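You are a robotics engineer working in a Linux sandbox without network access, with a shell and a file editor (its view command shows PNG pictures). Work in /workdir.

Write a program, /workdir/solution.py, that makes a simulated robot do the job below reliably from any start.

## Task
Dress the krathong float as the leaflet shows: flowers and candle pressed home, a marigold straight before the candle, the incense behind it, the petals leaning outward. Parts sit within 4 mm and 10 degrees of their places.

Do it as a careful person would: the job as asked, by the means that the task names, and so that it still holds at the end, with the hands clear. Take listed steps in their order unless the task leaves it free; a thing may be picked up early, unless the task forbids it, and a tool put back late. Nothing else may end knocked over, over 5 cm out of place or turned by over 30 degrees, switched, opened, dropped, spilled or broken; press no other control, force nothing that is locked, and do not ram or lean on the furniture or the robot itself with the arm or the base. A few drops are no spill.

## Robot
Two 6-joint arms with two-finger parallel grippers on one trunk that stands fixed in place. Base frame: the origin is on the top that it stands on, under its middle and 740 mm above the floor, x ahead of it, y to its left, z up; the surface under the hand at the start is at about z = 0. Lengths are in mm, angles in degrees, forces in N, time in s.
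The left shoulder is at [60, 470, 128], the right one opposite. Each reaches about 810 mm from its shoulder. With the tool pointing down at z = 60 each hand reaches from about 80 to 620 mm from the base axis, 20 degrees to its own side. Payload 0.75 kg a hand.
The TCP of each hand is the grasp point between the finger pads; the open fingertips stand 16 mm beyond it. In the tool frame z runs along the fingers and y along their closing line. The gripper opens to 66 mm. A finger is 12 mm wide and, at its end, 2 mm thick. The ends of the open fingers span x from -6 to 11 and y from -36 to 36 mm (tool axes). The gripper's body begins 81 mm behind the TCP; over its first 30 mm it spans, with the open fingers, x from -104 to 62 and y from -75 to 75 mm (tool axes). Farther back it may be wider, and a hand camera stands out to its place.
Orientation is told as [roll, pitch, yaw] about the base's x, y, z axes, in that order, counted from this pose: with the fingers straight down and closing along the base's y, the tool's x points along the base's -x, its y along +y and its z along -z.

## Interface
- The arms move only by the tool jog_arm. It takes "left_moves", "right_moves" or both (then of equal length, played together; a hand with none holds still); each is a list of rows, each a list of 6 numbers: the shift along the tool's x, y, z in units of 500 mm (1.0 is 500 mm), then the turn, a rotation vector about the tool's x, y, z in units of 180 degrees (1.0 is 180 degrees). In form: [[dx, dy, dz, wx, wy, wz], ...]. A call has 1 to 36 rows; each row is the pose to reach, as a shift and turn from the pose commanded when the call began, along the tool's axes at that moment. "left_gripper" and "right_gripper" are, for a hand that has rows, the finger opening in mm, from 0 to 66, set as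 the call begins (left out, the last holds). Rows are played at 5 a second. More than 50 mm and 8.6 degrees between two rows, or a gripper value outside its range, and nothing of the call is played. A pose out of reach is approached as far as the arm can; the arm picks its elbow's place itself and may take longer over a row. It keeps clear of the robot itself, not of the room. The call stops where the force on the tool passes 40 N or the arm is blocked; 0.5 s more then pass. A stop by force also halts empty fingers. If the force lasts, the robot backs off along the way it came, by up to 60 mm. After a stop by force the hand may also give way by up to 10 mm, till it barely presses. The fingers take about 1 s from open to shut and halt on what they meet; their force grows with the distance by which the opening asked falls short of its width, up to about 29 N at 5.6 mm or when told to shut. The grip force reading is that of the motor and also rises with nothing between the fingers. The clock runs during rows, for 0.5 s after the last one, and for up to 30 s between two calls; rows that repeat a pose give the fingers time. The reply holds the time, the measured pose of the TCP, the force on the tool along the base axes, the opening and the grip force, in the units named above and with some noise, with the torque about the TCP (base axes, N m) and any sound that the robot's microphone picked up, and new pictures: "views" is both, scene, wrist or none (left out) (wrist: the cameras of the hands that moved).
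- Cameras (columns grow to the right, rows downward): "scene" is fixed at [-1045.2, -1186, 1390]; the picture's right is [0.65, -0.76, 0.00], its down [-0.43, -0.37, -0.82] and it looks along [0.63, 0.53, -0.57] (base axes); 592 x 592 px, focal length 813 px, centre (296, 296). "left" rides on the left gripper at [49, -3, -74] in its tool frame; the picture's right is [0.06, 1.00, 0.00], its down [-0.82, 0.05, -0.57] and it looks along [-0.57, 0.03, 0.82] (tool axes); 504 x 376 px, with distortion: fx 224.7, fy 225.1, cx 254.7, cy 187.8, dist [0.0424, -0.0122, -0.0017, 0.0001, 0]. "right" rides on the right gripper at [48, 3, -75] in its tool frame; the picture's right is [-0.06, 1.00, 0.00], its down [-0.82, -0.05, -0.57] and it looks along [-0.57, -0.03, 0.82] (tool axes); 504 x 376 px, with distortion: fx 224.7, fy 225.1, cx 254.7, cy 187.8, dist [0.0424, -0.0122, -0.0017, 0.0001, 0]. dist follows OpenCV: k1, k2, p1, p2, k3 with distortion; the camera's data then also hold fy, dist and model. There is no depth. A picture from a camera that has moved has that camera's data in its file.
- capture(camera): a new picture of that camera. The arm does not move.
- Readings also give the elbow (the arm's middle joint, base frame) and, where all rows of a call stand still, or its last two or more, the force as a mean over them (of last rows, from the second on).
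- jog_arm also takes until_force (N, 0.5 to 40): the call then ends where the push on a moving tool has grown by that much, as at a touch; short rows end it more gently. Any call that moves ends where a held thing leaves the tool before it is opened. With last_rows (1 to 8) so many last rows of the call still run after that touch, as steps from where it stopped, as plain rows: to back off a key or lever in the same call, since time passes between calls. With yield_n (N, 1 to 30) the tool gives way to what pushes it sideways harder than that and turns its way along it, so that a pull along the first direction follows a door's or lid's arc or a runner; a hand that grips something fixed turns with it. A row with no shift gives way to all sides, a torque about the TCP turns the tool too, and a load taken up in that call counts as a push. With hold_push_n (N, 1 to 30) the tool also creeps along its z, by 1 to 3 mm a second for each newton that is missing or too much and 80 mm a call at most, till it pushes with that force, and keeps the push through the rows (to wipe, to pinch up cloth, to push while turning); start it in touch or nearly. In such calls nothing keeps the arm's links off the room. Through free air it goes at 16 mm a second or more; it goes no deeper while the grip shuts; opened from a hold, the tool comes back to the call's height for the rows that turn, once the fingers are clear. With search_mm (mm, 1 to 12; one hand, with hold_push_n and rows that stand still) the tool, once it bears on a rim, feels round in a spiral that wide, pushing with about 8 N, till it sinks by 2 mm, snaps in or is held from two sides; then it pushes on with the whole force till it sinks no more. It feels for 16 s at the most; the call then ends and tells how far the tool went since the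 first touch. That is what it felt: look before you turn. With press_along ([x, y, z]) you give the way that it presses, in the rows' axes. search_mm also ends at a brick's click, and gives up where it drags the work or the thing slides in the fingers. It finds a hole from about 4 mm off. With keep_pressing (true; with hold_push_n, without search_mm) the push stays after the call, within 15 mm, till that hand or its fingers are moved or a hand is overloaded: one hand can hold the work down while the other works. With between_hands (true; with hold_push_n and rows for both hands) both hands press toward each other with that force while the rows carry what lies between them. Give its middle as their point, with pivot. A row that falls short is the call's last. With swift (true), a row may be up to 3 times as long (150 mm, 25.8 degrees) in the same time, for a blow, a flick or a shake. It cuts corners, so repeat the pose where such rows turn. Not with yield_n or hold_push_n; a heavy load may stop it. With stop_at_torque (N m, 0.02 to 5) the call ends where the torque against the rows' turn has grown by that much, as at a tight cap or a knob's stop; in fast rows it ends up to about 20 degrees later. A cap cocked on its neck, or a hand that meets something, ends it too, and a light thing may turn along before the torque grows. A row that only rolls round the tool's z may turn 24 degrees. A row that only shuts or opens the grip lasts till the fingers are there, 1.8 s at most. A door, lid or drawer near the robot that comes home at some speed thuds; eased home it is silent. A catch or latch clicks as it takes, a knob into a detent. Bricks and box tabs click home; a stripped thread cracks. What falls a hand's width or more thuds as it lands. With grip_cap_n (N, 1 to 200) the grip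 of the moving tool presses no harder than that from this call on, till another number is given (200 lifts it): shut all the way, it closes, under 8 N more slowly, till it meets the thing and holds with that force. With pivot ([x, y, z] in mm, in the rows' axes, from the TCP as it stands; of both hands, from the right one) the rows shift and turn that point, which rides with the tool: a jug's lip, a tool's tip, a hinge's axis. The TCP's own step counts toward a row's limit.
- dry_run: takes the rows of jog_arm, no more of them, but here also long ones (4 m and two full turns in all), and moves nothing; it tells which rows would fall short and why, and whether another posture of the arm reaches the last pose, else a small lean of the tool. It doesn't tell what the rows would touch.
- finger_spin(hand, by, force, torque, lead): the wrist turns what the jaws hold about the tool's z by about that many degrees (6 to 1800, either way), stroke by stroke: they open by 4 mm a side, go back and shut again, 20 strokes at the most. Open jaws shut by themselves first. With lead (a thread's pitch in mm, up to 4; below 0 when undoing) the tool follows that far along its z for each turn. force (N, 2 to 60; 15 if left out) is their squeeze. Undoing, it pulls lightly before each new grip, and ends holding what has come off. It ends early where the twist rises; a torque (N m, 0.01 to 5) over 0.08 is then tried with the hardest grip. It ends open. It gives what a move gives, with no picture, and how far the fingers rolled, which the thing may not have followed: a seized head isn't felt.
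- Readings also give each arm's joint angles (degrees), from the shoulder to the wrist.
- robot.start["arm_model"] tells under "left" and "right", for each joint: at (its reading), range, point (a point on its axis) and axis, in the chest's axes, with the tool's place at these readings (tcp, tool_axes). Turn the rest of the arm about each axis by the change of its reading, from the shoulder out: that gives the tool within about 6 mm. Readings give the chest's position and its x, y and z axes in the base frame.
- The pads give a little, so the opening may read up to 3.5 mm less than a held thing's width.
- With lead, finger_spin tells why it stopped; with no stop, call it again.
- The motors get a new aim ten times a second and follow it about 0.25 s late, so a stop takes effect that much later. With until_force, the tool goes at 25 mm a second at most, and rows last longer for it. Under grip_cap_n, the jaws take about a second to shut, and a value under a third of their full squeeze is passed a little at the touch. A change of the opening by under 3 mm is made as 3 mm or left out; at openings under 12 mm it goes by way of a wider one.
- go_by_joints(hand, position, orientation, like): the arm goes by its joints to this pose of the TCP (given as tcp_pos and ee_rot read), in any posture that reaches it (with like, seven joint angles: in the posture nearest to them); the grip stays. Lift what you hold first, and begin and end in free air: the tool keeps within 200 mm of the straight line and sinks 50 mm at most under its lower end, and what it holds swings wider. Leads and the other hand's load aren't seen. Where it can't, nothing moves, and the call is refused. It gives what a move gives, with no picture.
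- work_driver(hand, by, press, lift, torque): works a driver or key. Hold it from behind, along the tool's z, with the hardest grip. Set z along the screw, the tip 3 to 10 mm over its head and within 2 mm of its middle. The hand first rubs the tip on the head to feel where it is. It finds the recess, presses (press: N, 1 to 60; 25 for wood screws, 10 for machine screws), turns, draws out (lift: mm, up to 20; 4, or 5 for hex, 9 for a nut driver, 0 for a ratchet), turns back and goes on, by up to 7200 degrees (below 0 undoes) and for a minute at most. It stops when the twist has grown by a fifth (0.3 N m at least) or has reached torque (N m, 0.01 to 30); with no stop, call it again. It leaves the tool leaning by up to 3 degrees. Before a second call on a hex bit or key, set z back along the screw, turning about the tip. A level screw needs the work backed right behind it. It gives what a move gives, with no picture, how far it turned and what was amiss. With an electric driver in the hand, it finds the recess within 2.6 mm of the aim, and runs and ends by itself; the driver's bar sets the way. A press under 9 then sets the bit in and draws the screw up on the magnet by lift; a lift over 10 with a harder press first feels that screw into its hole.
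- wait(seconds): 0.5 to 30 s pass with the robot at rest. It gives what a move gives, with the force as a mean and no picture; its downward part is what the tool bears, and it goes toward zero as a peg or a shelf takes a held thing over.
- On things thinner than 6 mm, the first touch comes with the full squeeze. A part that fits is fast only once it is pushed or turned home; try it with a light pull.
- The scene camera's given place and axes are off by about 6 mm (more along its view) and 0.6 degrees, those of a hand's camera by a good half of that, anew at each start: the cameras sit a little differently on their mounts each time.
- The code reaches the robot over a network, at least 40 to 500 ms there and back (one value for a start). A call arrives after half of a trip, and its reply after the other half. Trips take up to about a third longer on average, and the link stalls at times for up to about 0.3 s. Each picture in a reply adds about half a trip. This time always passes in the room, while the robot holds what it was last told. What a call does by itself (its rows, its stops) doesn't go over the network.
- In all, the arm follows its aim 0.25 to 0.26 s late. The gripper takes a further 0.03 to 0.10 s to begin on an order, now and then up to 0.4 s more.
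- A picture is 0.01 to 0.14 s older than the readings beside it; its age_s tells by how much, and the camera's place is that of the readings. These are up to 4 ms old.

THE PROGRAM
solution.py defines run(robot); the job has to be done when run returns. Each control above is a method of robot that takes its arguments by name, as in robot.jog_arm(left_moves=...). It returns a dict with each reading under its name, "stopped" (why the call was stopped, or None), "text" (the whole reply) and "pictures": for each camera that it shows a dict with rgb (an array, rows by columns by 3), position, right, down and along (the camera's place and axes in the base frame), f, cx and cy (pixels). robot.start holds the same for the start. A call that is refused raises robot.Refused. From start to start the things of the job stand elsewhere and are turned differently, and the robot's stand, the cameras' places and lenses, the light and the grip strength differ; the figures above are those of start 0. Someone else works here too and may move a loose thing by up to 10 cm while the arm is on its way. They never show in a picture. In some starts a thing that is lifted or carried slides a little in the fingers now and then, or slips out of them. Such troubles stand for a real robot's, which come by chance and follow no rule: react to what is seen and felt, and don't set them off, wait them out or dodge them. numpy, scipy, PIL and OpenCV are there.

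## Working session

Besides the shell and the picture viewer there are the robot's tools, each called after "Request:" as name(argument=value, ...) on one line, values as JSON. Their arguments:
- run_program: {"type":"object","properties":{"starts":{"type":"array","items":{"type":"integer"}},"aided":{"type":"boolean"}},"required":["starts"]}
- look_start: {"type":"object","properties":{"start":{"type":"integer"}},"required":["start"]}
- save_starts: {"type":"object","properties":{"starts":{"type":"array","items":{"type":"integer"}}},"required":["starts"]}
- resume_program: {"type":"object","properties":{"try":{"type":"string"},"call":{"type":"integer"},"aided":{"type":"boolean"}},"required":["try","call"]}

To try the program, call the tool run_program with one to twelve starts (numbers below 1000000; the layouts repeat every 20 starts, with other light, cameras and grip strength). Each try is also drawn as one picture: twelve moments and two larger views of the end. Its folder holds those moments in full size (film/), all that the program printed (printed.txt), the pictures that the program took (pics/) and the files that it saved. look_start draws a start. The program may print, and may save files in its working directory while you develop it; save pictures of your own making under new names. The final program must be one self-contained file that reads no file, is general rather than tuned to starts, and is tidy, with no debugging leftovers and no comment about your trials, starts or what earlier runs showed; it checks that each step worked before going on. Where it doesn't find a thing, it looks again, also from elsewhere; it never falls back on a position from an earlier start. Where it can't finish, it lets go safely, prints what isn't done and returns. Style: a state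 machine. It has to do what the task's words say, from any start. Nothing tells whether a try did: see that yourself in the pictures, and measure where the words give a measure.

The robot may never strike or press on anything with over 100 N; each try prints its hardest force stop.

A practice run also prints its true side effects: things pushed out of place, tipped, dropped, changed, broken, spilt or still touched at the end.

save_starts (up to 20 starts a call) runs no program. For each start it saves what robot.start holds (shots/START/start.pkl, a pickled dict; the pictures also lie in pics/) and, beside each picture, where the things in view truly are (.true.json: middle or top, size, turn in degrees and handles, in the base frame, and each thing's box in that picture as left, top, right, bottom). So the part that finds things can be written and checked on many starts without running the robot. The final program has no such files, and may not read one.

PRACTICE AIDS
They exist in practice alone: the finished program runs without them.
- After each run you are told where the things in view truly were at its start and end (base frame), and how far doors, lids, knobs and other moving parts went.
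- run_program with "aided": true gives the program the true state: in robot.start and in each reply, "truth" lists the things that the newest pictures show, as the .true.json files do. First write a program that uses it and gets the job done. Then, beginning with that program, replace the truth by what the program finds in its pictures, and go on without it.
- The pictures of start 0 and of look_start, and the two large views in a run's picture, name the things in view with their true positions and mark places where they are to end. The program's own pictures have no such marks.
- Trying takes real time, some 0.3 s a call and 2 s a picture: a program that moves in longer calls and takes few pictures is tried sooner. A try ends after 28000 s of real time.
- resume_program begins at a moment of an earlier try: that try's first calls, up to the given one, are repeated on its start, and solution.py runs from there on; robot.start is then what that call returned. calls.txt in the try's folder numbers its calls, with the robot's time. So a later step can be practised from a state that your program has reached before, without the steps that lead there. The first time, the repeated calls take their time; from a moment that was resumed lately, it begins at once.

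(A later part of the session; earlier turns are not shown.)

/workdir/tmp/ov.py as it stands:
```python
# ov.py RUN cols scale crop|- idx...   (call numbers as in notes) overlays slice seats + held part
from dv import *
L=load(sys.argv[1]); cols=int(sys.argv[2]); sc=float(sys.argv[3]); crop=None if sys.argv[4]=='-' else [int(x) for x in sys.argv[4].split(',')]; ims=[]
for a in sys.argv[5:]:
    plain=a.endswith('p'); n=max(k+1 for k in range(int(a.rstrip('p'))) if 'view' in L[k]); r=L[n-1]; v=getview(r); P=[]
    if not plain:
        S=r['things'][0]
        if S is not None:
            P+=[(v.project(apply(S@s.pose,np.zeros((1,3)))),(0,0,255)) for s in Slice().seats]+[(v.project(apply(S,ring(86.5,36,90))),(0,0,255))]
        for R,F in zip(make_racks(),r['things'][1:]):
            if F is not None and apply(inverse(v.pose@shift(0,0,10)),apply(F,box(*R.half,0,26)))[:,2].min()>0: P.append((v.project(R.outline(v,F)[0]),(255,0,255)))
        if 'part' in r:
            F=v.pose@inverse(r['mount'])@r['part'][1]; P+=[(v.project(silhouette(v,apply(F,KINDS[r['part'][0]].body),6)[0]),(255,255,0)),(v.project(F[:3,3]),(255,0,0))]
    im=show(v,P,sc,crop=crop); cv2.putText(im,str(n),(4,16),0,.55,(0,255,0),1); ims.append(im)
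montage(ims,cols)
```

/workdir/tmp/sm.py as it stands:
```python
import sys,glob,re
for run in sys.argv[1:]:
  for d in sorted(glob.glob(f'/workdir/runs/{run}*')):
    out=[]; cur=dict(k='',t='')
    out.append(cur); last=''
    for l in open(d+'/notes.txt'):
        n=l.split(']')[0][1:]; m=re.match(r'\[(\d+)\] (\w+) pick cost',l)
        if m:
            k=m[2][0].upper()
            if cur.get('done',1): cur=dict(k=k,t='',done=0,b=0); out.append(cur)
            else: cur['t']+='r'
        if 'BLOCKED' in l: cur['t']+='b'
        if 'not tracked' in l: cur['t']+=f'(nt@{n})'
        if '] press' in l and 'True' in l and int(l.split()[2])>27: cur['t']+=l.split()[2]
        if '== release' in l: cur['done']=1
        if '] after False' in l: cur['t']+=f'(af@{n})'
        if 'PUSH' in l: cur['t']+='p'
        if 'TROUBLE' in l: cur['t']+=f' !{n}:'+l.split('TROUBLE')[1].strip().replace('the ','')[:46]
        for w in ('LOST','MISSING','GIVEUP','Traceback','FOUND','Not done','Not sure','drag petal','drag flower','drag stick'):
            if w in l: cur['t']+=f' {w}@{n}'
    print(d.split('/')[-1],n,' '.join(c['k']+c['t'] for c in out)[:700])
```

Request:
run_program(starts=[60,61,62,63,64,65,66,67,68,69,70,71], aided=true)

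```text
start 60: the program ran to its end; ended at 904 s after 567 calls; force stops 0; side effects: none; picture: runs/038_start60/film.png
truly, at the start (base frame, mm): banana trunk slice middle [354.0, 21.0, 18.0], turned -28.0 degrees; folded leaf petal middle [256.0, 346.0, 28.0], turned 93.0 degrees; folded leaf petal middle [244.0, 240.0, 50.0], turned -90.0 degrees; folded leaf petal middle [302.0, 330.0, 50.0], turned -90.0 degrees; folded leaf petal middle [302.0, 240.0, 50.0], turned -90.0 degrees; folded leaf petal middle [360.0, 330.0, 50.0], turned -90.0 degrees; folded leaf petal middle [360.0, 240.0, 50.0], turned -90.0 degrees; folded leaf petal middle [418.0, 330.0, 50.0], turned -90.0 degrees; folded leaf petal middle [418.0, 240.0, 50.0], turned -90.0 degrees; incense stick middle [360.0, -359.0, 74.0], turned -61.0 degrees; incense stick middle [403.0, -335.0, 74.0], turned -61.0 degrees; incense stick middle [447.0, -311.0, 74.0], turned -61.0 degrees; marigold flower middle [241.0, -152.0, 28.0], turned -98.0 degrees; globe amaranth flower middle [233.0, -207.0, 27.0], turned -98.0 degrees; marigold flower middle [296.0, -161.0, 28.0], turned -98.0 degrees; globe amaranth flower middle [288.0, -215.0, 27.0], turned -98.0 degrees
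truly, at the end (base frame, mm): banana trunk slice middle [274.0, -27.0, 18.0], turned -36.0 degrees; folded leaf petal middle [256.0, 346.0, 28.0], turned 93.0 degrees; folded leaf petal middle [244.0, 240.0, 50.0], turned -90.0 degrees; folded leaf petal middle [302.0, 330.0, 50.0], turned -90.0 degrees; folded leaf petal middle [302.0, 240.0, 50.0], turned -90.0 degrees; folded leaf petal middle [360.0, 330.0, 50.0], turned -90.0 degrees; folded leaf petal middle [360.0, 240.0, 50.0], turned -90.0 degrees; folded leaf petal middle [418.0, 330.0, 50.0], turned -90.0 degrees; folded leaf petal middle [418.0, 240.0, 50.0], turned -90.0 degrees; incense stick middle [267.0, -11.0, 84.0], turned 152.0 degrees; incense stick middle [234.0, -483.0, 3.0], turned 84.0 degrees; incense stick middle [449.0, -309.0, 74.0], turned -62.0 degrees; marigold flower middle [231.0, 4.0, 38.0], turned -161.0 degrees; globe amaranth flower middle [326.0, -18.0, 37.0], turned -112.0 degrees; marigold flower middle [317.0, -58.0, 38.0], turned -119.0 degrees; globe amaranth flower middle [283.0, -79.0, 37.0], turned 4.0 degrees
[567] Not done: 8 x petal not set in the slice.
[567] Gave up: a part does not go in.

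start 61: the program ran to its end; ended at 917 s after 614 calls; force stops 0; side effects: none; picture: runs/038_start61/film.png
truly, at the start (base frame, mm): banana trunk slice middle [243.0, 61.0, 18.0], turned 148.0 degrees; folded leaf petal middle [274.0, 422.0, 50.0], turned -115.0 degrees; folded leaf petal middle [236.0, 340.0, 50.0], turned -115.0 degrees; folded leaf petal middle [326.0, 397.0, 50.0], turned -115.0 degrees; folded leaf petal middle [288.0, 316.0, 50.0], turned -115.0 degrees; folded leaf petal middle [379.0, 373.0, 50.0], turned -115.0 degrees; folded leaf petal middle [341.0, 291.0, 50.0], turned -115.0 degrees; folded leaf petal middle [431.0, 348.0, 50.0], turned -115.0 degrees; folded leaf petal middle [393.0, 267.0, 50.0], turned -115.0 degrees; incense stick middle [252.0, -302.0, 74.0], turned -79.0 degrees; incense stick middle [301.0, -293.0, 74.0], turned -79.0 degrees; incense stick middle [350.0, -283.0, 74.0], turned -79.0 degrees; marigold flower middle [194.0, -130.0, 28.0], turned -83.0 degrees; globe amaranth flower middle [201.0, -184.0, 27.0], turned -83.0 degrees; marigold flower middle [249.0, -123.0, 28.0], turned -83.0 degrees; globe amaranth flower middle [256.0, -177.0, 27.0], turned -83.0 degrees
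truly, at the end (base frame, mm): banana trunk slice middle [233.0, 108.0, 18.0], turned 145.0 degrees; folded leaf petal middle [215.0, 23.0, 60.0], turned -12.0 degrees; folded leaf petal middle [160.0, 60.0, 60.0], turned -57.0 degrees; folded leaf petal middle [280.0, 35.0, 60.0], turned 33.0 degrees; folded leaf petal middle [148.0, 125.0, 60.0], turned -102.0 degrees; folded leaf petal middle [185.0, 180.0, 60.0], turned -147.0 degrees; folded leaf petal middle [318.0, 89.0, 60.0], turned 78.0 degrees; folded leaf petal middle [306.0, 155.0, 60.0], turned 123.0 degrees; folded leaf petal middle [251.0, 193.0, 60.0], turned 168.0 degrees; incense stick middle [237.0, 87.0, 84.0], turned -82.0 degrees; incense stick middle [219.0, 89.0, 84.0], turned 138.0 degrees; incense stick middle [214.0, 111.0, 84.0], turned 48.0 degrees; marigold flower middle [263.0, 151.0, 38.0], turned 115.0 degrees; globe amaranth flower middle [242.0, 56.0, 37.0], turned -153.0 degrees; marigold flower middle [203.0, 64.0, 38.0], turned -127.0 degrees; globe amaranth flower middle [285.0, 117.0, 37.0], turned 59.0 degrees
[612] == choose
[612] == finish

start 62: the program ran to its end; ended at 913 s after 573 calls; force stops 0; side effects: none; picture: runs/038_start62/film.png
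truly, at the start (base frame, mm): banana trunk slice middle [270.0, 68.0, 18.0], turned 80.0 degrees; folded leaf petal middle [181.0, 343.0, 50.0], turned -101.0 degrees; folded leaf petal middle [165.0, 254.0, 50.0], turned -101.0 degrees; folded leaf petal middle [239.0, 332.0, 50.0], turned -101.0 degrees; folded leaf petal middle [222.0, 243.0, 50.0], turned -101.0 degrees; folded leaf petal middle [296.0, 321.0, 50.0], turned -101.0 degrees; folded leaf petal middle [279.0, 233.0, 50.0], turned -101.0 degrees; folded leaf petal middle [353.0, 311.0, 50.0], turned -101.0 degrees; folded leaf petal middle [336.0, 222.0, 50.0], turned -101.0 degrees; incense stick middle [259.0, -296.0, 74.0], turned -67.0 degrees; incense stick middle [305.0, -277.0, 74.0], turned -67.0 degrees; incense stick middle [351.0, -257.0, 74.0], turned -67.0 degrees; marigold flower middle [258.0, -122.0, 28.0], turned -89.0 degrees; globe amaranth flower middle [259.0, -177.0, 27.0], turned -89.0 degrees; marigold flower middle [313.0, -121.0, 28.0], turned -89.0 degrees; globe amaranth flower middle [314.0, -176.0, 27.0], turned -89.0 degrees
truly, at the end (base frame, mm): banana trunk slice middle [211.0, 82.0, 18.0], turned 66.0 degrees; folded leaf petal middle [210.0, -5.0, 60.0], turned -1.0 degrees; folded leaf petal middle [272.0, 20.0, 60.0], turned 44.0 degrees; folded leaf petal middle [148.0, 22.0, 60.0], turned -46.0 degrees; folded leaf petal middle [124.0, 83.0, 60.0], turned -91.0 degrees; folded leaf petal middle [151.0, 144.0, 60.0], turned -136.0 degrees; folded leaf petal middle [213.0, 169.0, 60.0], turned 179.0 degrees; incense stick middle [190.0, 69.0, 84.0], turned 103.0 degrees; incense stick middle [190.0, 91.0, 84.0], turned 61.0 degrees; incense stick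 middle [210.0, 106.0, 84.0], turned 44.0 degrees; marigold flower middle [232.0, 130.0, 38.0], turned 171.0 degrees; globe amaranth flower middle [230.0, 33.0, 37.0], turned 129.0 degrees; marigold flower middle [162.0, 103.0, 39.0], turned 76.0 degrees; marigold flower middle [190.0, 33.0, 38.0], turned 14.0 degrees; globe amaranth flower middle [191.0, 131.0, 37.0], turned 21.0 degrees; marigold flower middle [259.0, 61.0, 38.0], turned 57.0 degrees
[571] == choose
[571] == finish

start 63: the program ran to its end; ended at 828 s after 582 calls; force stops 0; side effects: none; picture: runs/038_start63/film.png
truly, at the start (base frame, mm): banana trunk slice middle [201.0, 23.0, 18.0], turned 131.0 degrees; folded leaf petal middle [147.0, 294.0, 50.0], turned -73.0 degrees; folded leaf petal middle [173.0, 208.0, 50.0], turned -73.0 degrees; folded leaf petal middle [203.0, 311.0, 50.0], turned -73.0 degrees; folded leaf petal middle [229.0, 225.0, 50.0], turned -73.0 degrees; folded leaf petal middle [258.0, 328.0, 50.0], turned -73.0 degrees; folded leaf petal middle [284.0, 241.0, 50.0], turned -73.0 degrees; folded leaf petal middle [314.0, 344.0, 50.0], turned -73.0 degrees; folded leaf petal middle [340.0, 258.0, 50.0], turned -73.0 degrees; incense stick middle [269.0, -354.0, 74.0], turned -91.0 degrees; incense stick middle [319.0, -355.0, 74.0], turned -91.0 degrees; incense stick middle [369.0, -356.0, 74.0], turned -91.0 degrees; marigold flower middle [141.0, -176.0, 28.0], turned -89.0 degrees; globe amaranth flower middle [141.0, -231.0, 27.0], turned -89.0 degrees; marigold flower middle [196.0, -175.0, 28.0], turned -89.0 degrees; globe amaranth flower middle [196.0, -230.0, 27.0], turned -89.0 degrees
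truly, at the end (base frame, mm): banana trunk slice middle [216.0, 81.0, 18.0], turned 118.0 degrees; folded leaf petal middle [162.0, 14.0, 60.0], turned -39.0 degrees; folded leaf petal middle [149.0, 136.0, 60.0], turned -129.0 degrees; folded leaf petal middle [284.0, 26.0, 60.0], turned 51.0 degrees; folded leaf petal middle [226.0, -5.0, 60.0], turned 6.0 degrees; folded leaf petal middle [130.0, 72.0, 60.0], turned -84.0 degrees; folded leaf petal middle [303.0, 89.0, 60.0], turned 96.0 degrees; folded leaf petal middle [209.0, 168.0, 60.0], turned -174.0 degrees; folded leaf petal middle [272.0, 148.0, 60.0], turned 141.0 degrees; incense stick middle [218.0, 59.0, 84.0], turned -114.0 degrees; incense stick middle [201.0, 76.0, 84.0], turned -148.0 degrees; incense stick middle [200.0, 93.0, 84.0], turned 151.0 degrees; marigold flower middle [191.0, 128.0, 38.0], turned -138.0 degrees; globe amaranth flower middle [267.0, 66.0, 37.0], turned -123.0 degrees; marigold flower middle [242.0, 35.0, 38.0], turned -155.0 degrees; globe amaranth flower middle [166.0, 97.0, 37.0], turned 5.0 degrees
[581] == choose
[581] == finish

start 64: the program ran to its end; ended at 862 s after 592 calls; force stops 0; side effects: none; picture: runs/038_start64/film.png
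truly, at the start (base frame, mm): banana trunk slice middle [357.0, 110.0, 18.0], turned -7.0 degrees; folded leaf petal middle [154.0, 364.0, 50.0], turned -73.0 degrees; folded leaf petal middle [180.0, 277.0, 50.0], turned -73.0 degrees; folded leaf petal middle [210.0, 380.0, 50.0], turned -73.0 degrees; folded leaf petal middle [236.0, 294.0, 50.0], turned -73.0 degrees; folded leaf petal middle [266.0, 397.0, 50.0], turned -73.0 degrees; folded leaf petal middle [291.0, 310.0, 50.0], turned -73.0 degrees; folded leaf petal middle [321.0, 413.0, 50.0], turned -73.0 degrees; folded leaf petal middle [347.0, 327.0, 50.0], turned -73.0 degrees; incense stick middle [262.0, -271.0, 74.0], turned -100.0 degrees; incense stick middle [312.0, -279.0, 74.0], turned -100.0 degrees; incense stick middle [361.0, -288.0, 74.0], turned -100.0 degrees; marigold flower middle [248.0, -35.0, 28.0], turned -113.0 degrees; globe amaranth flower middle [226.0, -86.0, 27.0], turned -113.0 degrees; marigold flower middle [298.0, -56.0, 28.0], turned -113.0 degrees; globe amaranth flower middle [277.0, -107.0, 27.0], turned -113.0 degrees
truly, at the end (base frame, mm): banana trunk slice middle [249.0, 115.0, 18.0], turned -28.0 degrees; folded leaf petal middle [240.0, 28.0, 60.0], turned -6.0 degrees; folded leaf petal middle [162.0, 123.0, 60.0], turned -96.0 degrees; folded leaf petal middle [181.0, 60.0, 60.0], turned -51.0 degrees; folded leaf petal middle [335.0, 106.0, 60.0], turned 84.0 degrees; folded leaf petal middle [304.0, 48.0, 60.0], turned 39.0 degrees; folded leaf petal middle [194.0, 182.0, 60.0], turned -141.0 degrees; folded leaf petal middle [258.0, 201.0, 60.0], turned 174.0 degrees; folded leaf petal middle [316.0, 170.0, 60.0], turned 129.0 degrees; incense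 stick middle [272.0, 121.0, 84.0], turned -158.0 degrees; incense stick middle [258.0, 131.0, 84.0], turned -141.0 degrees; incense stick middle [242.0, 134.0, 84.0], turned 123.0 degrees; marigold flower middle [224.0, 68.0, 38.0], turned 131.0 degrees; globe amaranth flower middle [299.0, 130.0, 37.0], turned 175.0 degrees; marigold flower middle [202.0, 140.0, 38.0], turned 30.0 degrees; globe amaranth flower middle [198.0, 100.0, 37.0], turned -101.0 degrees
[591] == choose
[591] == finish

start 65: the program ran to its end; ended at 930 s after 589 calls; force stops 0; side effects: none; picture: runs/038_start65/film.png
truly, at the start (base frame, mm): banana trunk slice middle [375.0, 156.0, 18.0], turned 167.0 degrees; folded leaf petal middle [217.0, 412.0, 50.0], turned -82.0 degrees; folded leaf petal middle [230.0, 323.0, 50.0], turned -82.0 degrees; folded leaf petal middle [274.0, 420.0, 50.0], turned -82.0 degrees; folded leaf petal middle [287.0, 331.0, 50.0], turned -82.0 degrees; folded leaf petal middle [331.0, 429.0, 50.0], turned -82.0 degrees; folded leaf petal middle [345.0, 340.0, 50.0], turned -82.0 degrees; folded leaf petal middle [389.0, 437.0, 50.0], turned -82.0 degrees; folded leaf petal middle [402.0, 348.0, 50.0], turned -82.0 degrees; incense stick middle [314.0, -248.0, 74.0], turned -85.0 degrees; incense stick middle [364.0, -244.0, 74.0], turned -85.0 degrees; incense stick middle [414.0, -240.0, 74.0], turned -85.0 degrees; marigold flower middle [283.0, -42.0, 28.0], turned -94.0 degrees; globe amaranth flower middle [279.0, -97.0, 27.0], turned -94.0 degrees; marigold flower middle [338.0, -45.0, 28.0], turned -94.0 degrees; globe amaranth flower middle [334.0, -100.0, 27.0], turned -94.0 degrees
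truly, at the end (base frame, mm): banana trunk slice middle [247.0, 117.0, 18.0], turned 163.0 degrees; folded leaf petal middle [191.0, 50.0, 60.0], turned -39.0 degrees; folded leaf petal middle [160.0, 108.0, 60.0], turned -84.0 degrees; folded leaf petal middle [255.0, 31.0, 60.0], turned 6.0 degrees; folded leaf petal middle [333.0, 125.0, 60.0], turned 96.0 degrees; folded leaf petal middle [179.0, 172.0, 60.0], turned -129.0 degrees; folded leaf petal middle [238.0, 204.0, 60.0], turned -174.0 degrees; folded leaf petal middle [314.0, 62.0, 60.0], turned 51.0 degrees; folded leaf petal middle [302.0, 184.0, 60.0], turned 141.0 degrees; incense stick middle [261.0, 104.0, 84.0], turned 80.0 degrees; incense stick middle [222.0, 111.0, 84.0], turned 108.0 degrees; incense stick middle [240.0, 96.0, 84.0], turned 147.0 degrees; marigold flower middle [262.0, 168.0, 38.0], turned 143.0 degrees; globe amaranth flower middle [293.0, 142.0, 37.0], turned 163.0 degrees; marigold flower middle [196.0, 133.0, 38.0], turned 42.0 degrees; marigold flower middle [231.0, 66.0, 38.0], turned -69.0 degrees
[587] == choose
[587] == finish

start 66: the program ran to its end; ended at 889 s after 557 calls; force stops 0; side effects: none; picture: runs/038_start66/film.png
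truly, at the start (base frame, mm): banana trunk slice middle [344.0, 40.0, 18.0], turned 107.0 degrees; folded leaf petal middle [152.0, 329.0, 50.0], turned -93.0 degrees; folded leaf petal middle [147.0, 239.0, 50.0], turned -93.0 degrees; folded leaf petal middle [210.0, 326.0, 50.0], turned -93.0 degrees; folded leaf petal middle [205.0, 236.0, 50.0], turned -93.0 degrees; folded leaf petal middle [267.0, 323.0, 50.0], turned -93.0 degrees; folded leaf petal middle [263.0, 233.0, 50.0], turned -93.0 degrees; folded leaf petal middle [325.0, 319.0, 50.0], turned -93.0 degrees; folded leaf petal middle [321.0, 230.0, 50.0], turned -93.0 degrees; incense stick middle [243.0, -327.0, 74.0], turned -78.0 degrees; incense stick middle [292.0, -317.0, 74.0], turned -78.0 degrees; incense stick middle [341.0, -306.0, 74.0], turned -78.0 degrees; marigold flower middle [183.0, -152.0, 28.0], turned -89.0 degrees; globe amaranth flower middle [184.0, -207.0, 27.0], turned -89.0 degrees; marigold flower middle [238.0, -151.0, 28.0], turned -89.0 degrees; globe amaranth flower middle [239.0, -206.0, 27.0], turned -89.0 degrees
truly, at the end (base frame, mm): banana trunk slice middle [282.0, 83.0, 18.0], turned 123.0 degrees; folded leaf petal middle [233.0, 11.0, 60.0], turned -34.0 degrees; folded leaf petal middle [197.0, 66.0, 60.0], turned -79.0 degrees; folded leaf petal middle [299.0, -3.0, 60.0], turned 11.0 degrees; folded leaf petal middle [210.0, 131.0, 60.0], turned -124.0 degrees; folded leaf petal middle [354.0, 34.0, 60.0], turned 56.0 degrees; folded leaf petal middle [266.0, 168.0, 60.0], turned -169.0 degrees; folded leaf petal middle [367.0, 99.0, 60.0], turned 101.0 degrees; folded leaf petal middle [331.0, 155.0, 60.0], turned 146.0 degrees; incense stick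 middle [282.0, 57.0, 84.0], turned -92.0 degrees; incense stick middle [269.0, 71.0, 84.0], turned -133.0 degrees; incense stick middle [262.0, 88.0, 84.0], turned -163.0 degrees; marigold flower middle [326.0, 112.0, 38.0], turned 109.0 degrees; globe amaranth flower middle [293.0, 135.0, 37.0], turned -116.0 degrees; marigold flower middle [311.0, 38.0, 38.0], turned 70.0 degrees; globe amaranth flower middle [272.0, 31.0, 37.0], turned -137.0 degrees
[556] == choose
[556] == finish

start 67: the program ran to its end; ended at 917 s after 606 calls; force stops 0; side effects: none; picture: runs/038_start67/film.png
truly, at the start (base frame, mm): banana trunk slice middle [326.0, 93.0, 18.0], turned 166.0 degrees; folded leaf petal middle [258.0, 414.0, 50.0], turned -105.0 degrees; folded leaf petal middle [235.0, 327.0, 50.0], turned -105.0 degrees; folded leaf petal middle [314.0, 399.0, 50.0], turned -105.0 degrees; folded leaf petal middle [291.0, 312.0, 50.0], turned -105.0 degrees; folded leaf petal middle [370.0, 384.0, 50.0], turned -105.0 degrees; folded leaf petal middle [347.0, 297.0, 50.0], turned -105.0 degrees; folded leaf petal middle [426.0, 369.0, 50.0], turned -105.0 degrees; folded leaf petal middle [403.0, 282.0, 50.0], turned -105.0 degrees; incense stick middle [335.0, -301.0, 74.0], turned -69.0 degrees; incense stick middle [381.0, -283.0, 74.0], turned -69.0 degrees; marigold flower middle [271.0, -130.0, 28.0], turned -85.0 degrees; globe amaranth flower middle [275.0, -185.0, 27.0], turned -85.0 degrees; marigold flower middle [326.0, -126.0, 28.0], turned -85.0 degrees; globe amaranth flower middle [330.0, -181.0, 27.0], turned -85.0 degrees; marigold flower middle [380.0, -121.0, 28.0], turned -85.0 degrees
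truly, at the end (base frame, mm): banana trunk slice middle [231.0, 107.0, 18.0], turned 162.0 degrees; folded leaf petal middle [239.0, 20.0, 60.0], turned 5.0 degrees; folded leaf petal middle [175.0, 40.0, 60.0], turned -40.0 degrees; folded leaf petal middle [298.0, 51.0, 60.0], turned 50.0 degrees; folded leaf petal middle [165.0, 163.0, 60.0], turned -130.0 degrees; folded leaf petal middle [145.0, 99.0, 60.0], turned -85.0 degrees; folded leaf petal middle [318.0, 114.0, 60.0], turned 95.0 degrees; folded leaf petal middle [288.0, 173.0, 60.0], turned 140.0 degrees; folded leaf petal middle [225.0, 193.0, 60.0], turned -175.0 degrees; incense stick middle [241.0, 90.0, 84.0], turned 95.0 degrees; incense stick middle [229.0, 87.0, 84.0], turned 7.0 degrees; incense stick middle [213.0, 98.0, 84.0], turned -25.0 degrees; marigold flower middle [248.0, 157.0, 38.0], turned -145.0 degrees; globe amaranth flower middle [207.0, 154.0, 37.0], turned 122.0 degrees; marigold flower middle [215.0, 56.0, 38.0], turned 20.0 degrees; globe amaranth flower middle [279.0, 131.0, 37.0], turned 97.0 degrees
[605] == choose
[605] == finish

start 68: the program ran to its end; ended at 925 s after 599 calls; force stops 0; side effects: none; picture: runs/038_start68/film.png
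truly, at the start (base frame, mm): banana trunk slice middle [422.0, 144.0, 18.0], turned -174.0 degrees; folded leaf petal middle [300.0, 496.0, 50.0], turned -126.0 degrees; folded leaf petal middle [246.0, 423.0, 50.0], turned -126.0 degrees; folded leaf petal middle [346.0, 461.0, 50.0], turned -126.0 degrees; folded leaf petal middle [293.0, 389.0, 50.0], turned -126.0 degrees; folded leaf petal middle [393.0, 427.0, 50.0], turned -126.0 degrees; folded leaf petal middle [340.0, 354.0, 50.0], turned -126.0 degrees; folded leaf petal middle [440.0, 393.0, 50.0], turned -126.0 degrees; folded leaf petal middle [386.0, 320.0, 50.0], turned -126.0 degrees; incense stick middle [319.0, -236.0, 74.0], turned -89.0 degrees; incense stick middle [369.0, -236.0, 74.0], turned -89.0 degrees; incense stick middle [419.0, -235.0, 74.0], turned -89.0 degrees; marigold flower middle [179.0, -83.0, 28.0], turned -70.0 degrees; globe amaranth flower middle [197.0, -135.0, 27.0], turned -70.0 degrees; marigold flower middle [230.0, -65.0, 28.0], turned -70.0 degrees; globe amaranth flower middle [249.0, -117.0, 27.0], turned -70.0 degrees
truly, at the end (base frame, mm): banana trunk slice middle [230.0, 103.0, 18.0], turned 167.0 degrees; folded leaf petal middle [144.0, 88.0, 60.0], turned -80.0 degrees; folded leaf petal middle [180.0, 32.0, 60.0], turned -35.0 degrees; folded leaf petal middle [316.0, 117.0, 60.0], turned 100.0 degrees; folded leaf petal middle [244.0, 17.0, 60.0], turned 10.0 degrees; folded leaf petal middle [216.0, 188.0, 60.0], turned -170.0 degrees; folded leaf petal middle [301.0, 53.0, 60.0], turned 55.0 degrees; folded leaf petal middle [280.0, 173.0, 60.0], turned 145.0 degrees; folded leaf petal middle [159.0, 152.0, 60.0], turned -125.0 degrees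; incense stick middle [248.0, 85.0, 84.0], turned 57.0 degrees; incense stick middle [229.0, 85.0, 84.0], turned -7.0 degrees; incense stick middle [211.0, 99.0, 84.0], turned -21.0 degrees; marigold flower middle [242.0, 154.0, 38.0], turned 114.0 degrees; globe amaranth flower middle [275.0, 131.0, 37.0], turned 95.0 degrees; marigold flower middle [218.0, 51.0, 38.0], turned 22.0 degrees; globe amaranth flower middle [202.0, 148.0, 37.0], turned 80.0 degrees
[598] == choose
[598] == finish

start 69: the program ran to its end; ended at 1953 s after 1152 calls; force stops 0; side effects: none; picture: runs/038_start69/film.png
truly, at the start (base frame, mm): banana trunk slice middle [207.0, 30.0, 18.0], turned 23.0 degrees; folded leaf petal middle [203.0, 334.0, 50.0], turned -101.0 degrees; folded leaf petal middle [186.0, 245.0, 50.0], turned -101.0 degrees; folded leaf petal middle [260.0, 323.0, 50.0], turned -101.0 degrees; folded leaf petal middle [243.0, 234.0, 50.0], turned -101.0 degrees; folded leaf petal middle [317.0, 312.0, 50.0], turned -101.0 degrees; folded leaf petal middle [300.0, 224.0, 50.0], turned -101.0 degrees; folded leaf petal middle [374.0, 302.0, 50.0], turned -101.0 degrees; folded leaf petal middle [357.0, 213.0, 50.0], turned -101.0 degrees; incense stick middle [201.0, -312.0, 74.0], turned -91.0 degrees; incense stick middle [251.0, -313.0, 74.0], turned -91.0 degrees; incense stick middle [301.0, -313.0, 74.0], turned -91.0 degrees; marigold flower middle [179.0, -183.0, 28.0], turned -74.0 degrees; globe amaranth flower middle [194.0, -236.0, 27.0], turned -74.0 degrees; marigold flower middle [232.0, -168.0, 28.0], turned -74.0 degrees; globe amaranth flower middle [247.0, -221.0, 27.0], turned -74.0 degrees
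truly, at the end (base frame, mm): banana trunk slice middle [220.0, 94.0, 18.0], turned 22.0 degrees; folded leaf petal middle [315.0, -460.0, 5.0], turned 179.0 degrees; folded leaf petal middle [281.0, 32.0, 60.0], turned 45.0 degrees; folded leaf petal middle [220.0, 7.0, 60.0], turned 0.0 degrees; folded leaf petal middle [133.0, 94.0, 60.0], turned -90.0 degrees; folded leaf petal middle [307.0, 94.0, 60.0], turned 90.0 degrees; folded leaf petal middle [158.0, 155.0, 60.0], turned -135.0 degrees; folded leaf petal middle [220.0, 181.0, 60.0], turned 180.0 degrees; folded leaf petal middle [282.0, 155.0, 60.0], turned 135.0 degrees; incense stick middle [209.0, 84.0, 38.0], turned 131.0 degrees; incense stick middle [212.0, 116.0, 84.0], turned 105.0 degrees; incense stick middle [235.0, 114.0, 84.0], turned 90.0 degrees; marigold flower middle [269.0, 114.0, 38.0], turned 123.0 degrees; globe amaranth flower middle [171.0, 114.0, 37.0], turned 83.0 degrees; marigold flower middle [240.0, 45.0, 38.0], turned 60.0 degrees; globe amaranth flower middle [199.0, 45.0, 37.0], turned 45.0 degrees
[1151] == choose
[1151] == finish

start 70: the program ran to its end; ended at 975 s after 563 calls; force stops 0; side effects: krathong petal broken; picture: runs/038_start70/film.png
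truly, at the start (base frame, mm): banana trunk slice middle [222.0, -13.0, 18.0], turned 89.0 degrees; folded leaf petal middle [328.0, 276.0, 50.0], turned -99.0 degrees; folded leaf petal middle [314.0, 187.0, 50.0], turned -99.0 degrees; folded leaf petal middle [385.0, 268.0, 50.0], turned -99.0 degrees; folded leaf petal middle [372.0, 179.0, 50.0], turned -99.0 degrees; folded leaf petal middle [442.0, 259.0, 50.0], turned -99.0 degrees; folded leaf petal middle [429.0, 170.0, 50.0], turned -99.0 degrees; folded leaf petal middle [500.0, 250.0, 50.0], turned -99.0 degrees; folded leaf petal middle [486.0, 161.0, 50.0], turned -99.0 degrees; incense stick middle [368.0, -369.0, 74.0], turned -63.0 degrees; incense stick middle [413.0, -346.0, 74.0], turned -63.0 degrees; incense stick middle [458.0, -323.0, 74.0], turned -63.0 degrees; marigold flower middle [282.0, -180.0, 28.0], turned -79.0 degrees; globe amaranth flower middle [293.0, -234.0, 27.0], turned -79.0 degrees; marigold flower middle [336.0, -170.0, 28.0], turned -79.0 degrees; globe amaranth flower middle [347.0, -223.0, 27.0], turned -79.0 degrees
truly, at the end (base frame, mm): banana trunk slice middle [140.0, 161.0, 18.0], turned 74.0 degrees; folded leaf petal middle [54.0, 150.0, 60.0], turned -83.0 degrees; folded leaf petal middle [208.0, 107.0, 60.0], turned 52.0 degrees; folded leaf petal middle [193.0, 230.0, 60.0], turned 142.0 degrees; folded leaf petal middle [226.0, 172.0, 60.0], turned 97.0 degrees; folded leaf petal middle [130.0, 248.0, 60.0], turned -173.0 degrees; folded leaf petal middle [71.0, 214.0, 60.0], turned -128.0 degrees; folded leaf petal middle [87.0, 93.0, 60.0], turned -38.0 degrees; folded leaf petal middle [150.0, 75.0, 60.0], turned 7.0 degrees; incense stick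 middle [120.0, 147.0, 84.0], turned 127.0 degrees; incense stick middle [118.0, 167.0, 84.0], turned 95.0 degrees; incense stick middle [136.0, 185.0, 84.0], turned 52.0 degrees; marigold flower middle [154.0, 212.0, 38.0], turned 177.0 degrees; globe amaranth flower middle [186.0, 187.0, 37.0], turned 107.0 degrees; marigold flower middle [89.0, 176.0, 38.0], turned -4.0 degrees; globe amaranth flower middle [114.0, 207.0, 37.0], turned -43.0 degrees
[562] == choose
[562] == finish

start 71: the program ran to its end; ended at 879 s after 600 calls; force stops 0; side effects: none; picture: runs/038_start71/film.png
truly, at the start (base frame, mm): banana trunk slice middle [365.0, 5.0, 18.0], turned -77.0 degrees; folded leaf petal middle [260.0, 366.0, 50.0], turned -109.0 degrees; folded leaf petal middle [230.0, 281.0, 50.0], turned -109.0 degrees; folded leaf petal middle [315.0, 347.0, 50.0], turned -109.0 degrees; folded leaf petal middle [285.0, 262.0, 50.0], turned -109.0 degrees; folded leaf petal middle [370.0, 327.0, 50.0], turned -109.0 degrees; folded leaf petal middle [340.0, 243.0, 50.0], turned -109.0 degrees; folded leaf petal middle [424.0, 308.0, 50.0], turned -109.0 degrees; folded leaf petal middle [394.0, 223.0, 50.0], turned -109.0 degrees; incense stick middle [323.0, -354.0, 74.0], turned -96.0 degrees; incense stick middle [373.0, -359.0, 74.0], turned -96.0 degrees; incense stick middle [423.0, -364.0, 74.0], turned -96.0 degrees; marigold flower middle [167.0, -167.0, 28.0], turned -92.0 degrees; globe amaranth flower middle [165.0, -222.0, 27.0], turned -92.0 degrees; marigold flower middle [222.0, -170.0, 28.0], turned -92.0 degrees; globe amaranth flower middle [220.0, -225.0, 27.0], turned -92.0 degrees
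truly, at the end (base frame, mm): banana trunk slice middle [206.0, 71.0, 18.0], turned -91.0 degrees; folded leaf petal middle [172.0, -9.0, 60.0], turned -23.0 degrees; folded leaf petal middle [238.0, -9.0, 60.0], turned 22.0 degrees; folded leaf petal middle [286.0, 38.0, 60.0], turned 67.0 degrees; folded leaf petal middle [126.0, 106.0, 60.0], turned -113.0 degrees; folded leaf petal middle [125.0, 38.0, 60.0], turned -68.0 degrees; folded leaf petal middle [286.0, 104.0, 60.0], turned 112.0 degrees; folded leaf petal middle [173.0, 152.0, 60.0], turned -158.0 degrees; folded leaf petal middle [240.0, 151.0, 60.0], turned 157.0 degrees; incense stick middle [215.0, 90.0, 84.0], turned 121.0 degrees; incense stick middle [222.0, 73.0, 84.0], turned 112.0 degrees; incense stick middle [220.0, 56.0, 84.0], turned 52.0 degrees; marigold flower middle [259.0, 71.0, 38.0], turned 101.0 degrees; globe amaranth flower middle [243.0, 33.0, 37.0], turned -145.0 degrees; marigold flower middle [153.0, 72.0, 38.0], turned -128.0 degrees; globe amaranth flower middle [168.0, 34.0, 37.0], turned -35.0 degrees
[599] == finish
[600] Not sure: 1 x petal set, but not found to be home.
```

```bash
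cd /workdir/tmp; python sm.py 038
```

```text
038_start60 567  M M M M A A Ab A C I LOST@305 Ibbbbbbbbbbbbbbbbbbbbbbb GIVEUP@562 LOST@565 Not done@567 Not done@567
038_start61 612  M M Mb M A A Ab A C I Ibbbb Ib P P P P P P P P
038_start62 571  M M M M A A A A C Ib I I P P P P P Pb P P
038_start63 581  M M M M A A A A Cb Ib Ib Ib P P P P P P P P
038_start64 591  M M M31 Mb A Abb A A C I I I P P Pb P P P P P
038_start65 587  M M M Mb A A A A Cbb I I Ib P P P P P P P P
038_start66 556  M M M M A A A A C I Ib I P P P P P P P P
038_start67 605  Mb M M M A A A A C Ib I Ibb P P Pb Pb P P P P
038_start68 598  M M M35 Mbb A A A A C Ibb I I P P P P P P P P
038_start69 1151  M M M M A Ab A A C I Ib Ibbbbbbbbbbbbbbbbbb !546:slice is not where it was Falseb P P P P P P Pbbbbbbb LOST@816 FOUND@831 Pbbbbbbb LOST@974 FOUND@989bbbbbbb LOST@1089 FOUND@1107 !1109:a petal is nowhere to be seen False FOUND@1129 !1131:a petal is nowhere to be seen False FOUND@1149 !1151:a petal is nowhere to be seen False GIVEUP@1151
038_start70 562  M M M M A A A A C Ibb I I P P P P P P !491:there is no clear way for left hand Falser P P
038_start71 600  Mb M M M A A A A Cb Ib Ib I P P P P(af@506)(af@508) P P P P Not sure@600
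```

```bash
cd /workdir/runs/038_start60; awk -F'[][]' '$2>=278 && $2<=345' notes.txt | cut -c1-170 | grep -v "creep\|probe\|== \|agree" | head -70
```

```text
[279] slice [241.9   9.6] -32.5 trim [-0.1 -0.1  0.1] n 426 doubt [0.4, 0.36, 0.19, 0.16, 0.21, 0.23]
[279] after True 0.99
[279] incense pick cost 0.02 [ 351.4 -352.6    4. ] [   6.9    5.8  113.9   24.7   76.5 -129.4] 91.12
[281] stick rack [ 375.4 -338.9] 31.2 trim [ 0.5  0.3 -0.9] n 205 doubt [0.41, 0.59, 0.52, 0.24, 0.17, 0.19]
[281] moved [2.6 0.7 0.  0.  0.  0.3] shown 0.94
[285] width 3.8 [ 1.1  0.9 -0.2 -0.5  1.3 -0.3]
[287] rise [-2.2  2.1  0.   0.5  0.7 -0.5] [0.3 0.3 0.3 0.4 0.1 0.2] 187
[288] place cost 0.02 seat 11 [ 81.2  32.1  66.9 -28.8  78.2  87.3]
[290] slice [243.4  10.2] -32.3 trim [-1.3 -0.1 -0.1] n 387 doubt [0.64, 0.64, 0.4, 0.24, 0.28, 0.26]
[290] off [-2.1 -2.4 39.3] turn [-0.9 -0.2 -0.3]
[292] slice [243.  10.] -32.3 trim [-1.3 -0.1 -0.1] n 406 doubt [0.43, 0.42, 0.28, 0.17, 0.2, 0.23]
[292] off [ 4.9  1.7 23.5] turn [ 0.6 -0.3 -0.6]
[294] slice [243.   10.5] -32.3 trim [-1.1 -0.1 -0.2] n 416 doubt [0.5, 0.49, 0.26, 0.2, 0.22, 0.27]
[294] off [-0.5 -0.8  2.8] turn [-1.2  1.  -0.5]
[296] entered [-0.1 -1.  -6.5] [-0.8 -3.   1.1]
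[297] sunk -6.97 [-1.   0.4  2.7] 3.8
[298] sunk -11.21 [-1.7 -0.9  2.5] 3.8
[299] sunk -14.02 [-2.3 -4.1  8.8] 3.7
[300] press 7 [ -3.3   1.1 -15.1   0.3   2.9  -1.2] [ 0.2 -6.7  4. ] False -20.91
[301] press 11 [ -2.8   3.5 -15.6   1.1   2.9  -1. ] [ 0.7  0.4 18.2] False -21.48
[305] slice [244.5  11.9] -32.9 trim [-1.2 -0.2 -0.2] n 412 doubt [0.63, 0.63, 0.33, 0.23, 0.24, 0.26]
[305] gape 0.26 0.87
[305] LOST [235.9  31.7  14. ]
[305] incense pick cost 0.02 [ 396.8 -325.9    4. ] [   9.9   14.   102.3   25.2   78.6 -125.6] 91.12
[307] stick rack [ 376.4 -337.3] 30.5 trim [ 2.1  0.3 -1.3] n 150 doubt [0.46, 1.04, 0.69, 0.34, 0.23, 0.23]
[307] moved [ 1.2  1.3  0.   0.   0.  -0.7] shown 0.98
[311] width 3.8 [ 1.3  0.1  0.4 -0.4  0.3 -0.1]
[313] rise [-0.9  1.9 -0.6  0.4  0.7  0.5] [0.2 0.8 0.4 0.7 0.2 0.4] 181
[314] place cost 0.01 seat 11 [ 80.8  32.8  65.5 -28.1  78.8  86.6]
[316] slice [244.5  12.2] -33.0 trim [-1.3 -0.  -0.1] n 373 doubt [0.89, 0.95, 0.44, 0.31, 0.32, 0.31]
[316] in hand [ 1.   0.1  0.1 -0.4  0.3 -0. ] slide 0.0 84 91 [-0. -0.]
[316] off [-1.5  1.1 44.8] turn [-0.5  0.2 -0.6]
[318] slice [244.3  12.6] -32.9 trim [-1.4 -0.1 -0.2] n 398 doubt [0.65, 0.66, 0.33, 0.22, 0.22, 0.29]
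[318] in hand [ 0.9 -0.1  0.  -0.1 -0.1 -0. ] slide 0.0 83 95 [-0.1  0. ]
[318] off [-0.2  6.5 38.1] turn [ 2.7 -1.8  0.4]
[320] slice [246.7  13.1] -33.5 trim [-1.4 -0.1 -0.2] n 388 doubt [0.55, 0.53, 0.27, 0.22, 0.24, 0.28]
[320] off [-1.3 -2.2 -1.6] turn [-2.  -1.2  0.9]
[322] entered [-1.3 -1.6 -1.4] [-4.1 -7.5 13.2]
[322] BLOCKED
[325] slice [247.2  13.2] -33.6 trim [-1.3 -0.1 -0.2] n 360 doubt [0.62, 0.64, 0.3, 0.23, 0.23, 0.31]
[325] off [ 0.1 -1.6 22.4] turn [-2.2 -1.8  1.5]
[327] slice [247.3  12.9] -33.6 trim [-1.3 -0.1 -0.2] n 400 doubt [0.55, 0.55, 0.27, 0.21, 0.21, 0.24]
[327] off [ 2.3 -1.3 16.8] turn [-0.2 -0.1 -0.6]
[330] slice [247.2  13.1] -33.5 trim [-1.3 -0.1 -0.2] n 426 doubt [0.46, 0.45, 0.25, 0.18, 0.19, 0.24]
[330] off [-0.1  0.6  6.7] turn [-0.4  0.6 -0.3]
[332] entered [ 0.2  0.4 -1.6] [-1.5 -2.7  4.9]
[332] BLOCKED
[335] slice [247.4  12.9] -33.6 trim [-1.4 -0.1 -0.2] n 405 doubt [0.61, 0.62, 0.3, 0.22, 0.23, 0.29]
[335] off [ 0.5 -2.6 27.8] turn [-1.5  0.6 -0.3]
[337] slice [247.3  13. ] -33.6 trim [-1.3 -0.1 -0.2] n 411 doubt [0.53, 0.52, 0.26, 0.2, 0.2, 0.25]
[337] off [ 0.7 -1.5 16. ] turn [-0.   0.2 -0.3]
[340] slice [247.2  13.1] -33.5 trim [-1.1 -0.1 -0.2] n 431 doubt [0.46, 0.45, 0.25, 0.18, 0.19, 0.24]
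[340] off [-0.1  1.2  2.9] turn [-0.5  0.5 -0. ]
[343] entered [ 0.3  0.9 -1.2] [-1.3 -3.5  5.9]
[343] BLOCKED
[345] place cost 0.01 seat 11 [ 80.5  33.4  64.5 -27.9  79.3  86.8]
```

```bash
cd /workdir/tmp; python ov.py 038_start60 3 1.0 - 290 297 305 316 321 330
```

```text
(752, 1512, 3)
```

View /workdir/tmp/a.jpg

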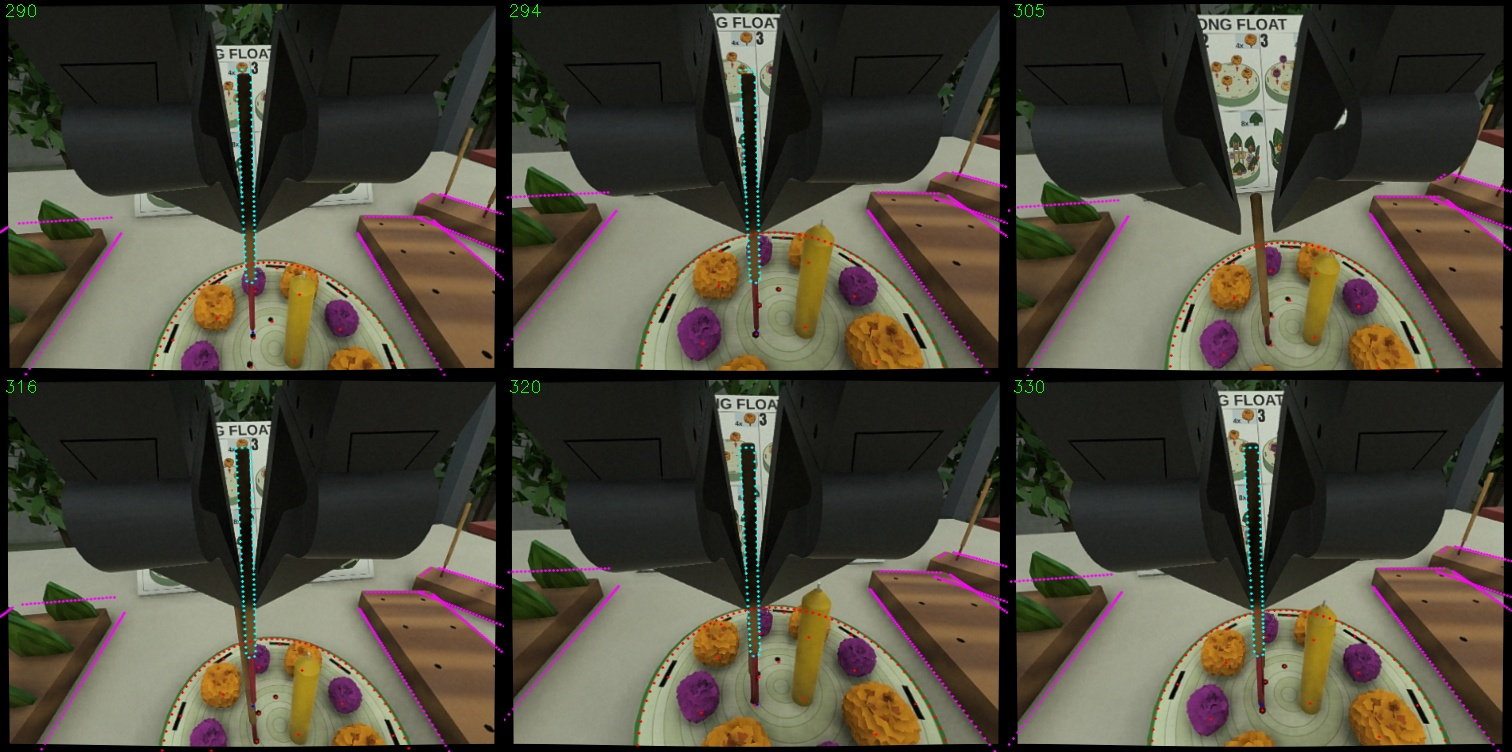

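```bash
cd /workdir/runs/038_start69; awk -F'[][]' '$2>=335 && $2<=575' notes.txt | grep "in hand\|entered\|sunk\|press\|place cost\|pick cost\|TROUBLE\|after\|width" | cut -c1-130 | head -90
```

```text
[337] after True 0.51
[337] incense pick cost 0.02 [ 199.3 -313.2    4. ] [  33.1   -6.5  129.    16.2   81.1 -150. ] 91.12
[344] width 3.7 [ 0.1  0.6 -0.8 -1.2  1.5 -0. ]
[347] place cost 0.02 seat 11 [ 82.7  18.9  89.1 -24.   51.2  51.9]
[349] in hand [-0.2 -0.1  0.   0.   2.1 -0. ] slide 0.0 60 62 [ 0. -0.]
[357] entered [ 1.2  2.2 -3.4] [-1.  -4.3  5. ]
[358] sunk -3.71 [-0.4 -1.6  5.7] 3.7
[363] in hand [-0.9 -0.   0.  -0.2  3.9  0. ] slide 0.0 88 89 [ 0. -0.]
[371] entered [ 1.4  2.8 -1.1] [-1.1 -4.5  4.8]
[381] entered [ 0.   0.3 -0.9] [-0.5 -2.   5.1]
[383] place cost 0.09 seat 11 [ 84.3  17.6  93.7 -32.7  45.8  60.2]
[392] entered [ 0.9  1.7 -1.1] [-0.1 -1.1  5. ]
[402] entered [ 0.9  2.  -1.4] [-0.7 -3.9  6.8]
[412] entered [ 2.3  0.7 -1.4] [-0.8 -4.9  4.5]
[414] place cost 0.09 seat 11 [ 84.3  17.6  93.7 -32.7  45.8  60.2]
[424] entered [ 2.6  3.9 -1.4] [-0.6 -5.5  5.4]
[434] entered [ 0.8  1.2 -1.6] [-0.6 -4.3  6.6]
[445] entered [ 2.3  2.2 -1.9] [-0.4 -1.7  5.2]
[447] place cost 0.09 seat 11 [ 84.3  17.7  93.7 -32.8  45.8  60.3]
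[456] entered [ 0.8  0.9 -1.7] [-0.1 -4.4  4.7]
[461] in hand [ 0.7  0.1 -0.5  0.1  2.5 -0. ] slide 0.0 60 80 False
[466] entered [ 2.1  1.5 -1.6] [-0.5 -4.8  4.9]
[471] in hand [ 0.1 -0.1 -0.5  0.   2.7  0. ] slide 0.0 87 88 False
[478] entered [ 2.4  3.9 -1.9] [-1.  -5.2  4.7]
[480] place cost 0.25 seat 11 [ 85.8  16.6  97.5 -41.9  42.3  69.1]
[489] entered [ 1.7  2.2 -1.5] [ 0.7 -3.7  5.6]
[499] entered [ 1.4  0.5 -2.4] [-0.6 -5.4  4.9]
[509] entered [ 0.1  2.5 -1.8] [ 0.2 -2.9  4.8]
[511] place cost 0.32 seat 11 [ 85.8  16.7  97.7 -42.   42.1  69.2]
[520] entered [ 1.5  1.  -2.1] [-0.1 -2.3  4.1]
[531] entered [ 1.7  4.2 -2.9] [ 0.2 -4.5  4.7]
[532] sunk -3.47 [ 0.  -0.7  5.5] 3.7
[542] entered [6.  4.2 4.2] [ 3.2 -3.2 16.9]
[544] place cost 0.25 seat 11 [ 85.8  16.5  97.7 -41.9  42.2  68.9]
[546] TROUBLE the slice is not where it was False
[550] place cost 0.25 seat 11 [ 86.9  15.2  99.7 -41.8  40.6  67.9]
[552] in hand [ 0.1 -0.  -0.  -0.5  0.4  0. ] slide 0.0 25 46 False
[554] in hand [ 0.1  0.3 -0.  -0.6  0.2  0. ] slide 0.0 42 54 False
[559] entered [5.9 4.  3.6] [ 0.9 -0.5  9.2]
[569] entered [ 0.2 -0.5 -5.2] [ 0.  -2.4  3.2]
[570] sunk -7.24 [-0.8  1.5  4.3] 3.7
[571] sunk -12.65 [-0.8  1.6  4.5] 3.7
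[572] sunk -22.14 [-0.2  1.1  4.5] 3.7
[572] == press
[573] press 7 [ -1.4  -4.4 -28.8  -1.2   1.7  -1.1] [1.  0.3 2.7] False -33.9
[574] press 11 [ -0.8  -4.5 -44.7  -1.2   1.7  -1.5] [0.5 0.2 4.1] False -49.75
```

```bash
cd /workdir/tmp; python ov.py 038_start69 4 1.9 170,60,360,330 349 355 363 369 390 410 461 487 529 540 546 567
```

```text
(1539, 1444, 3)
```

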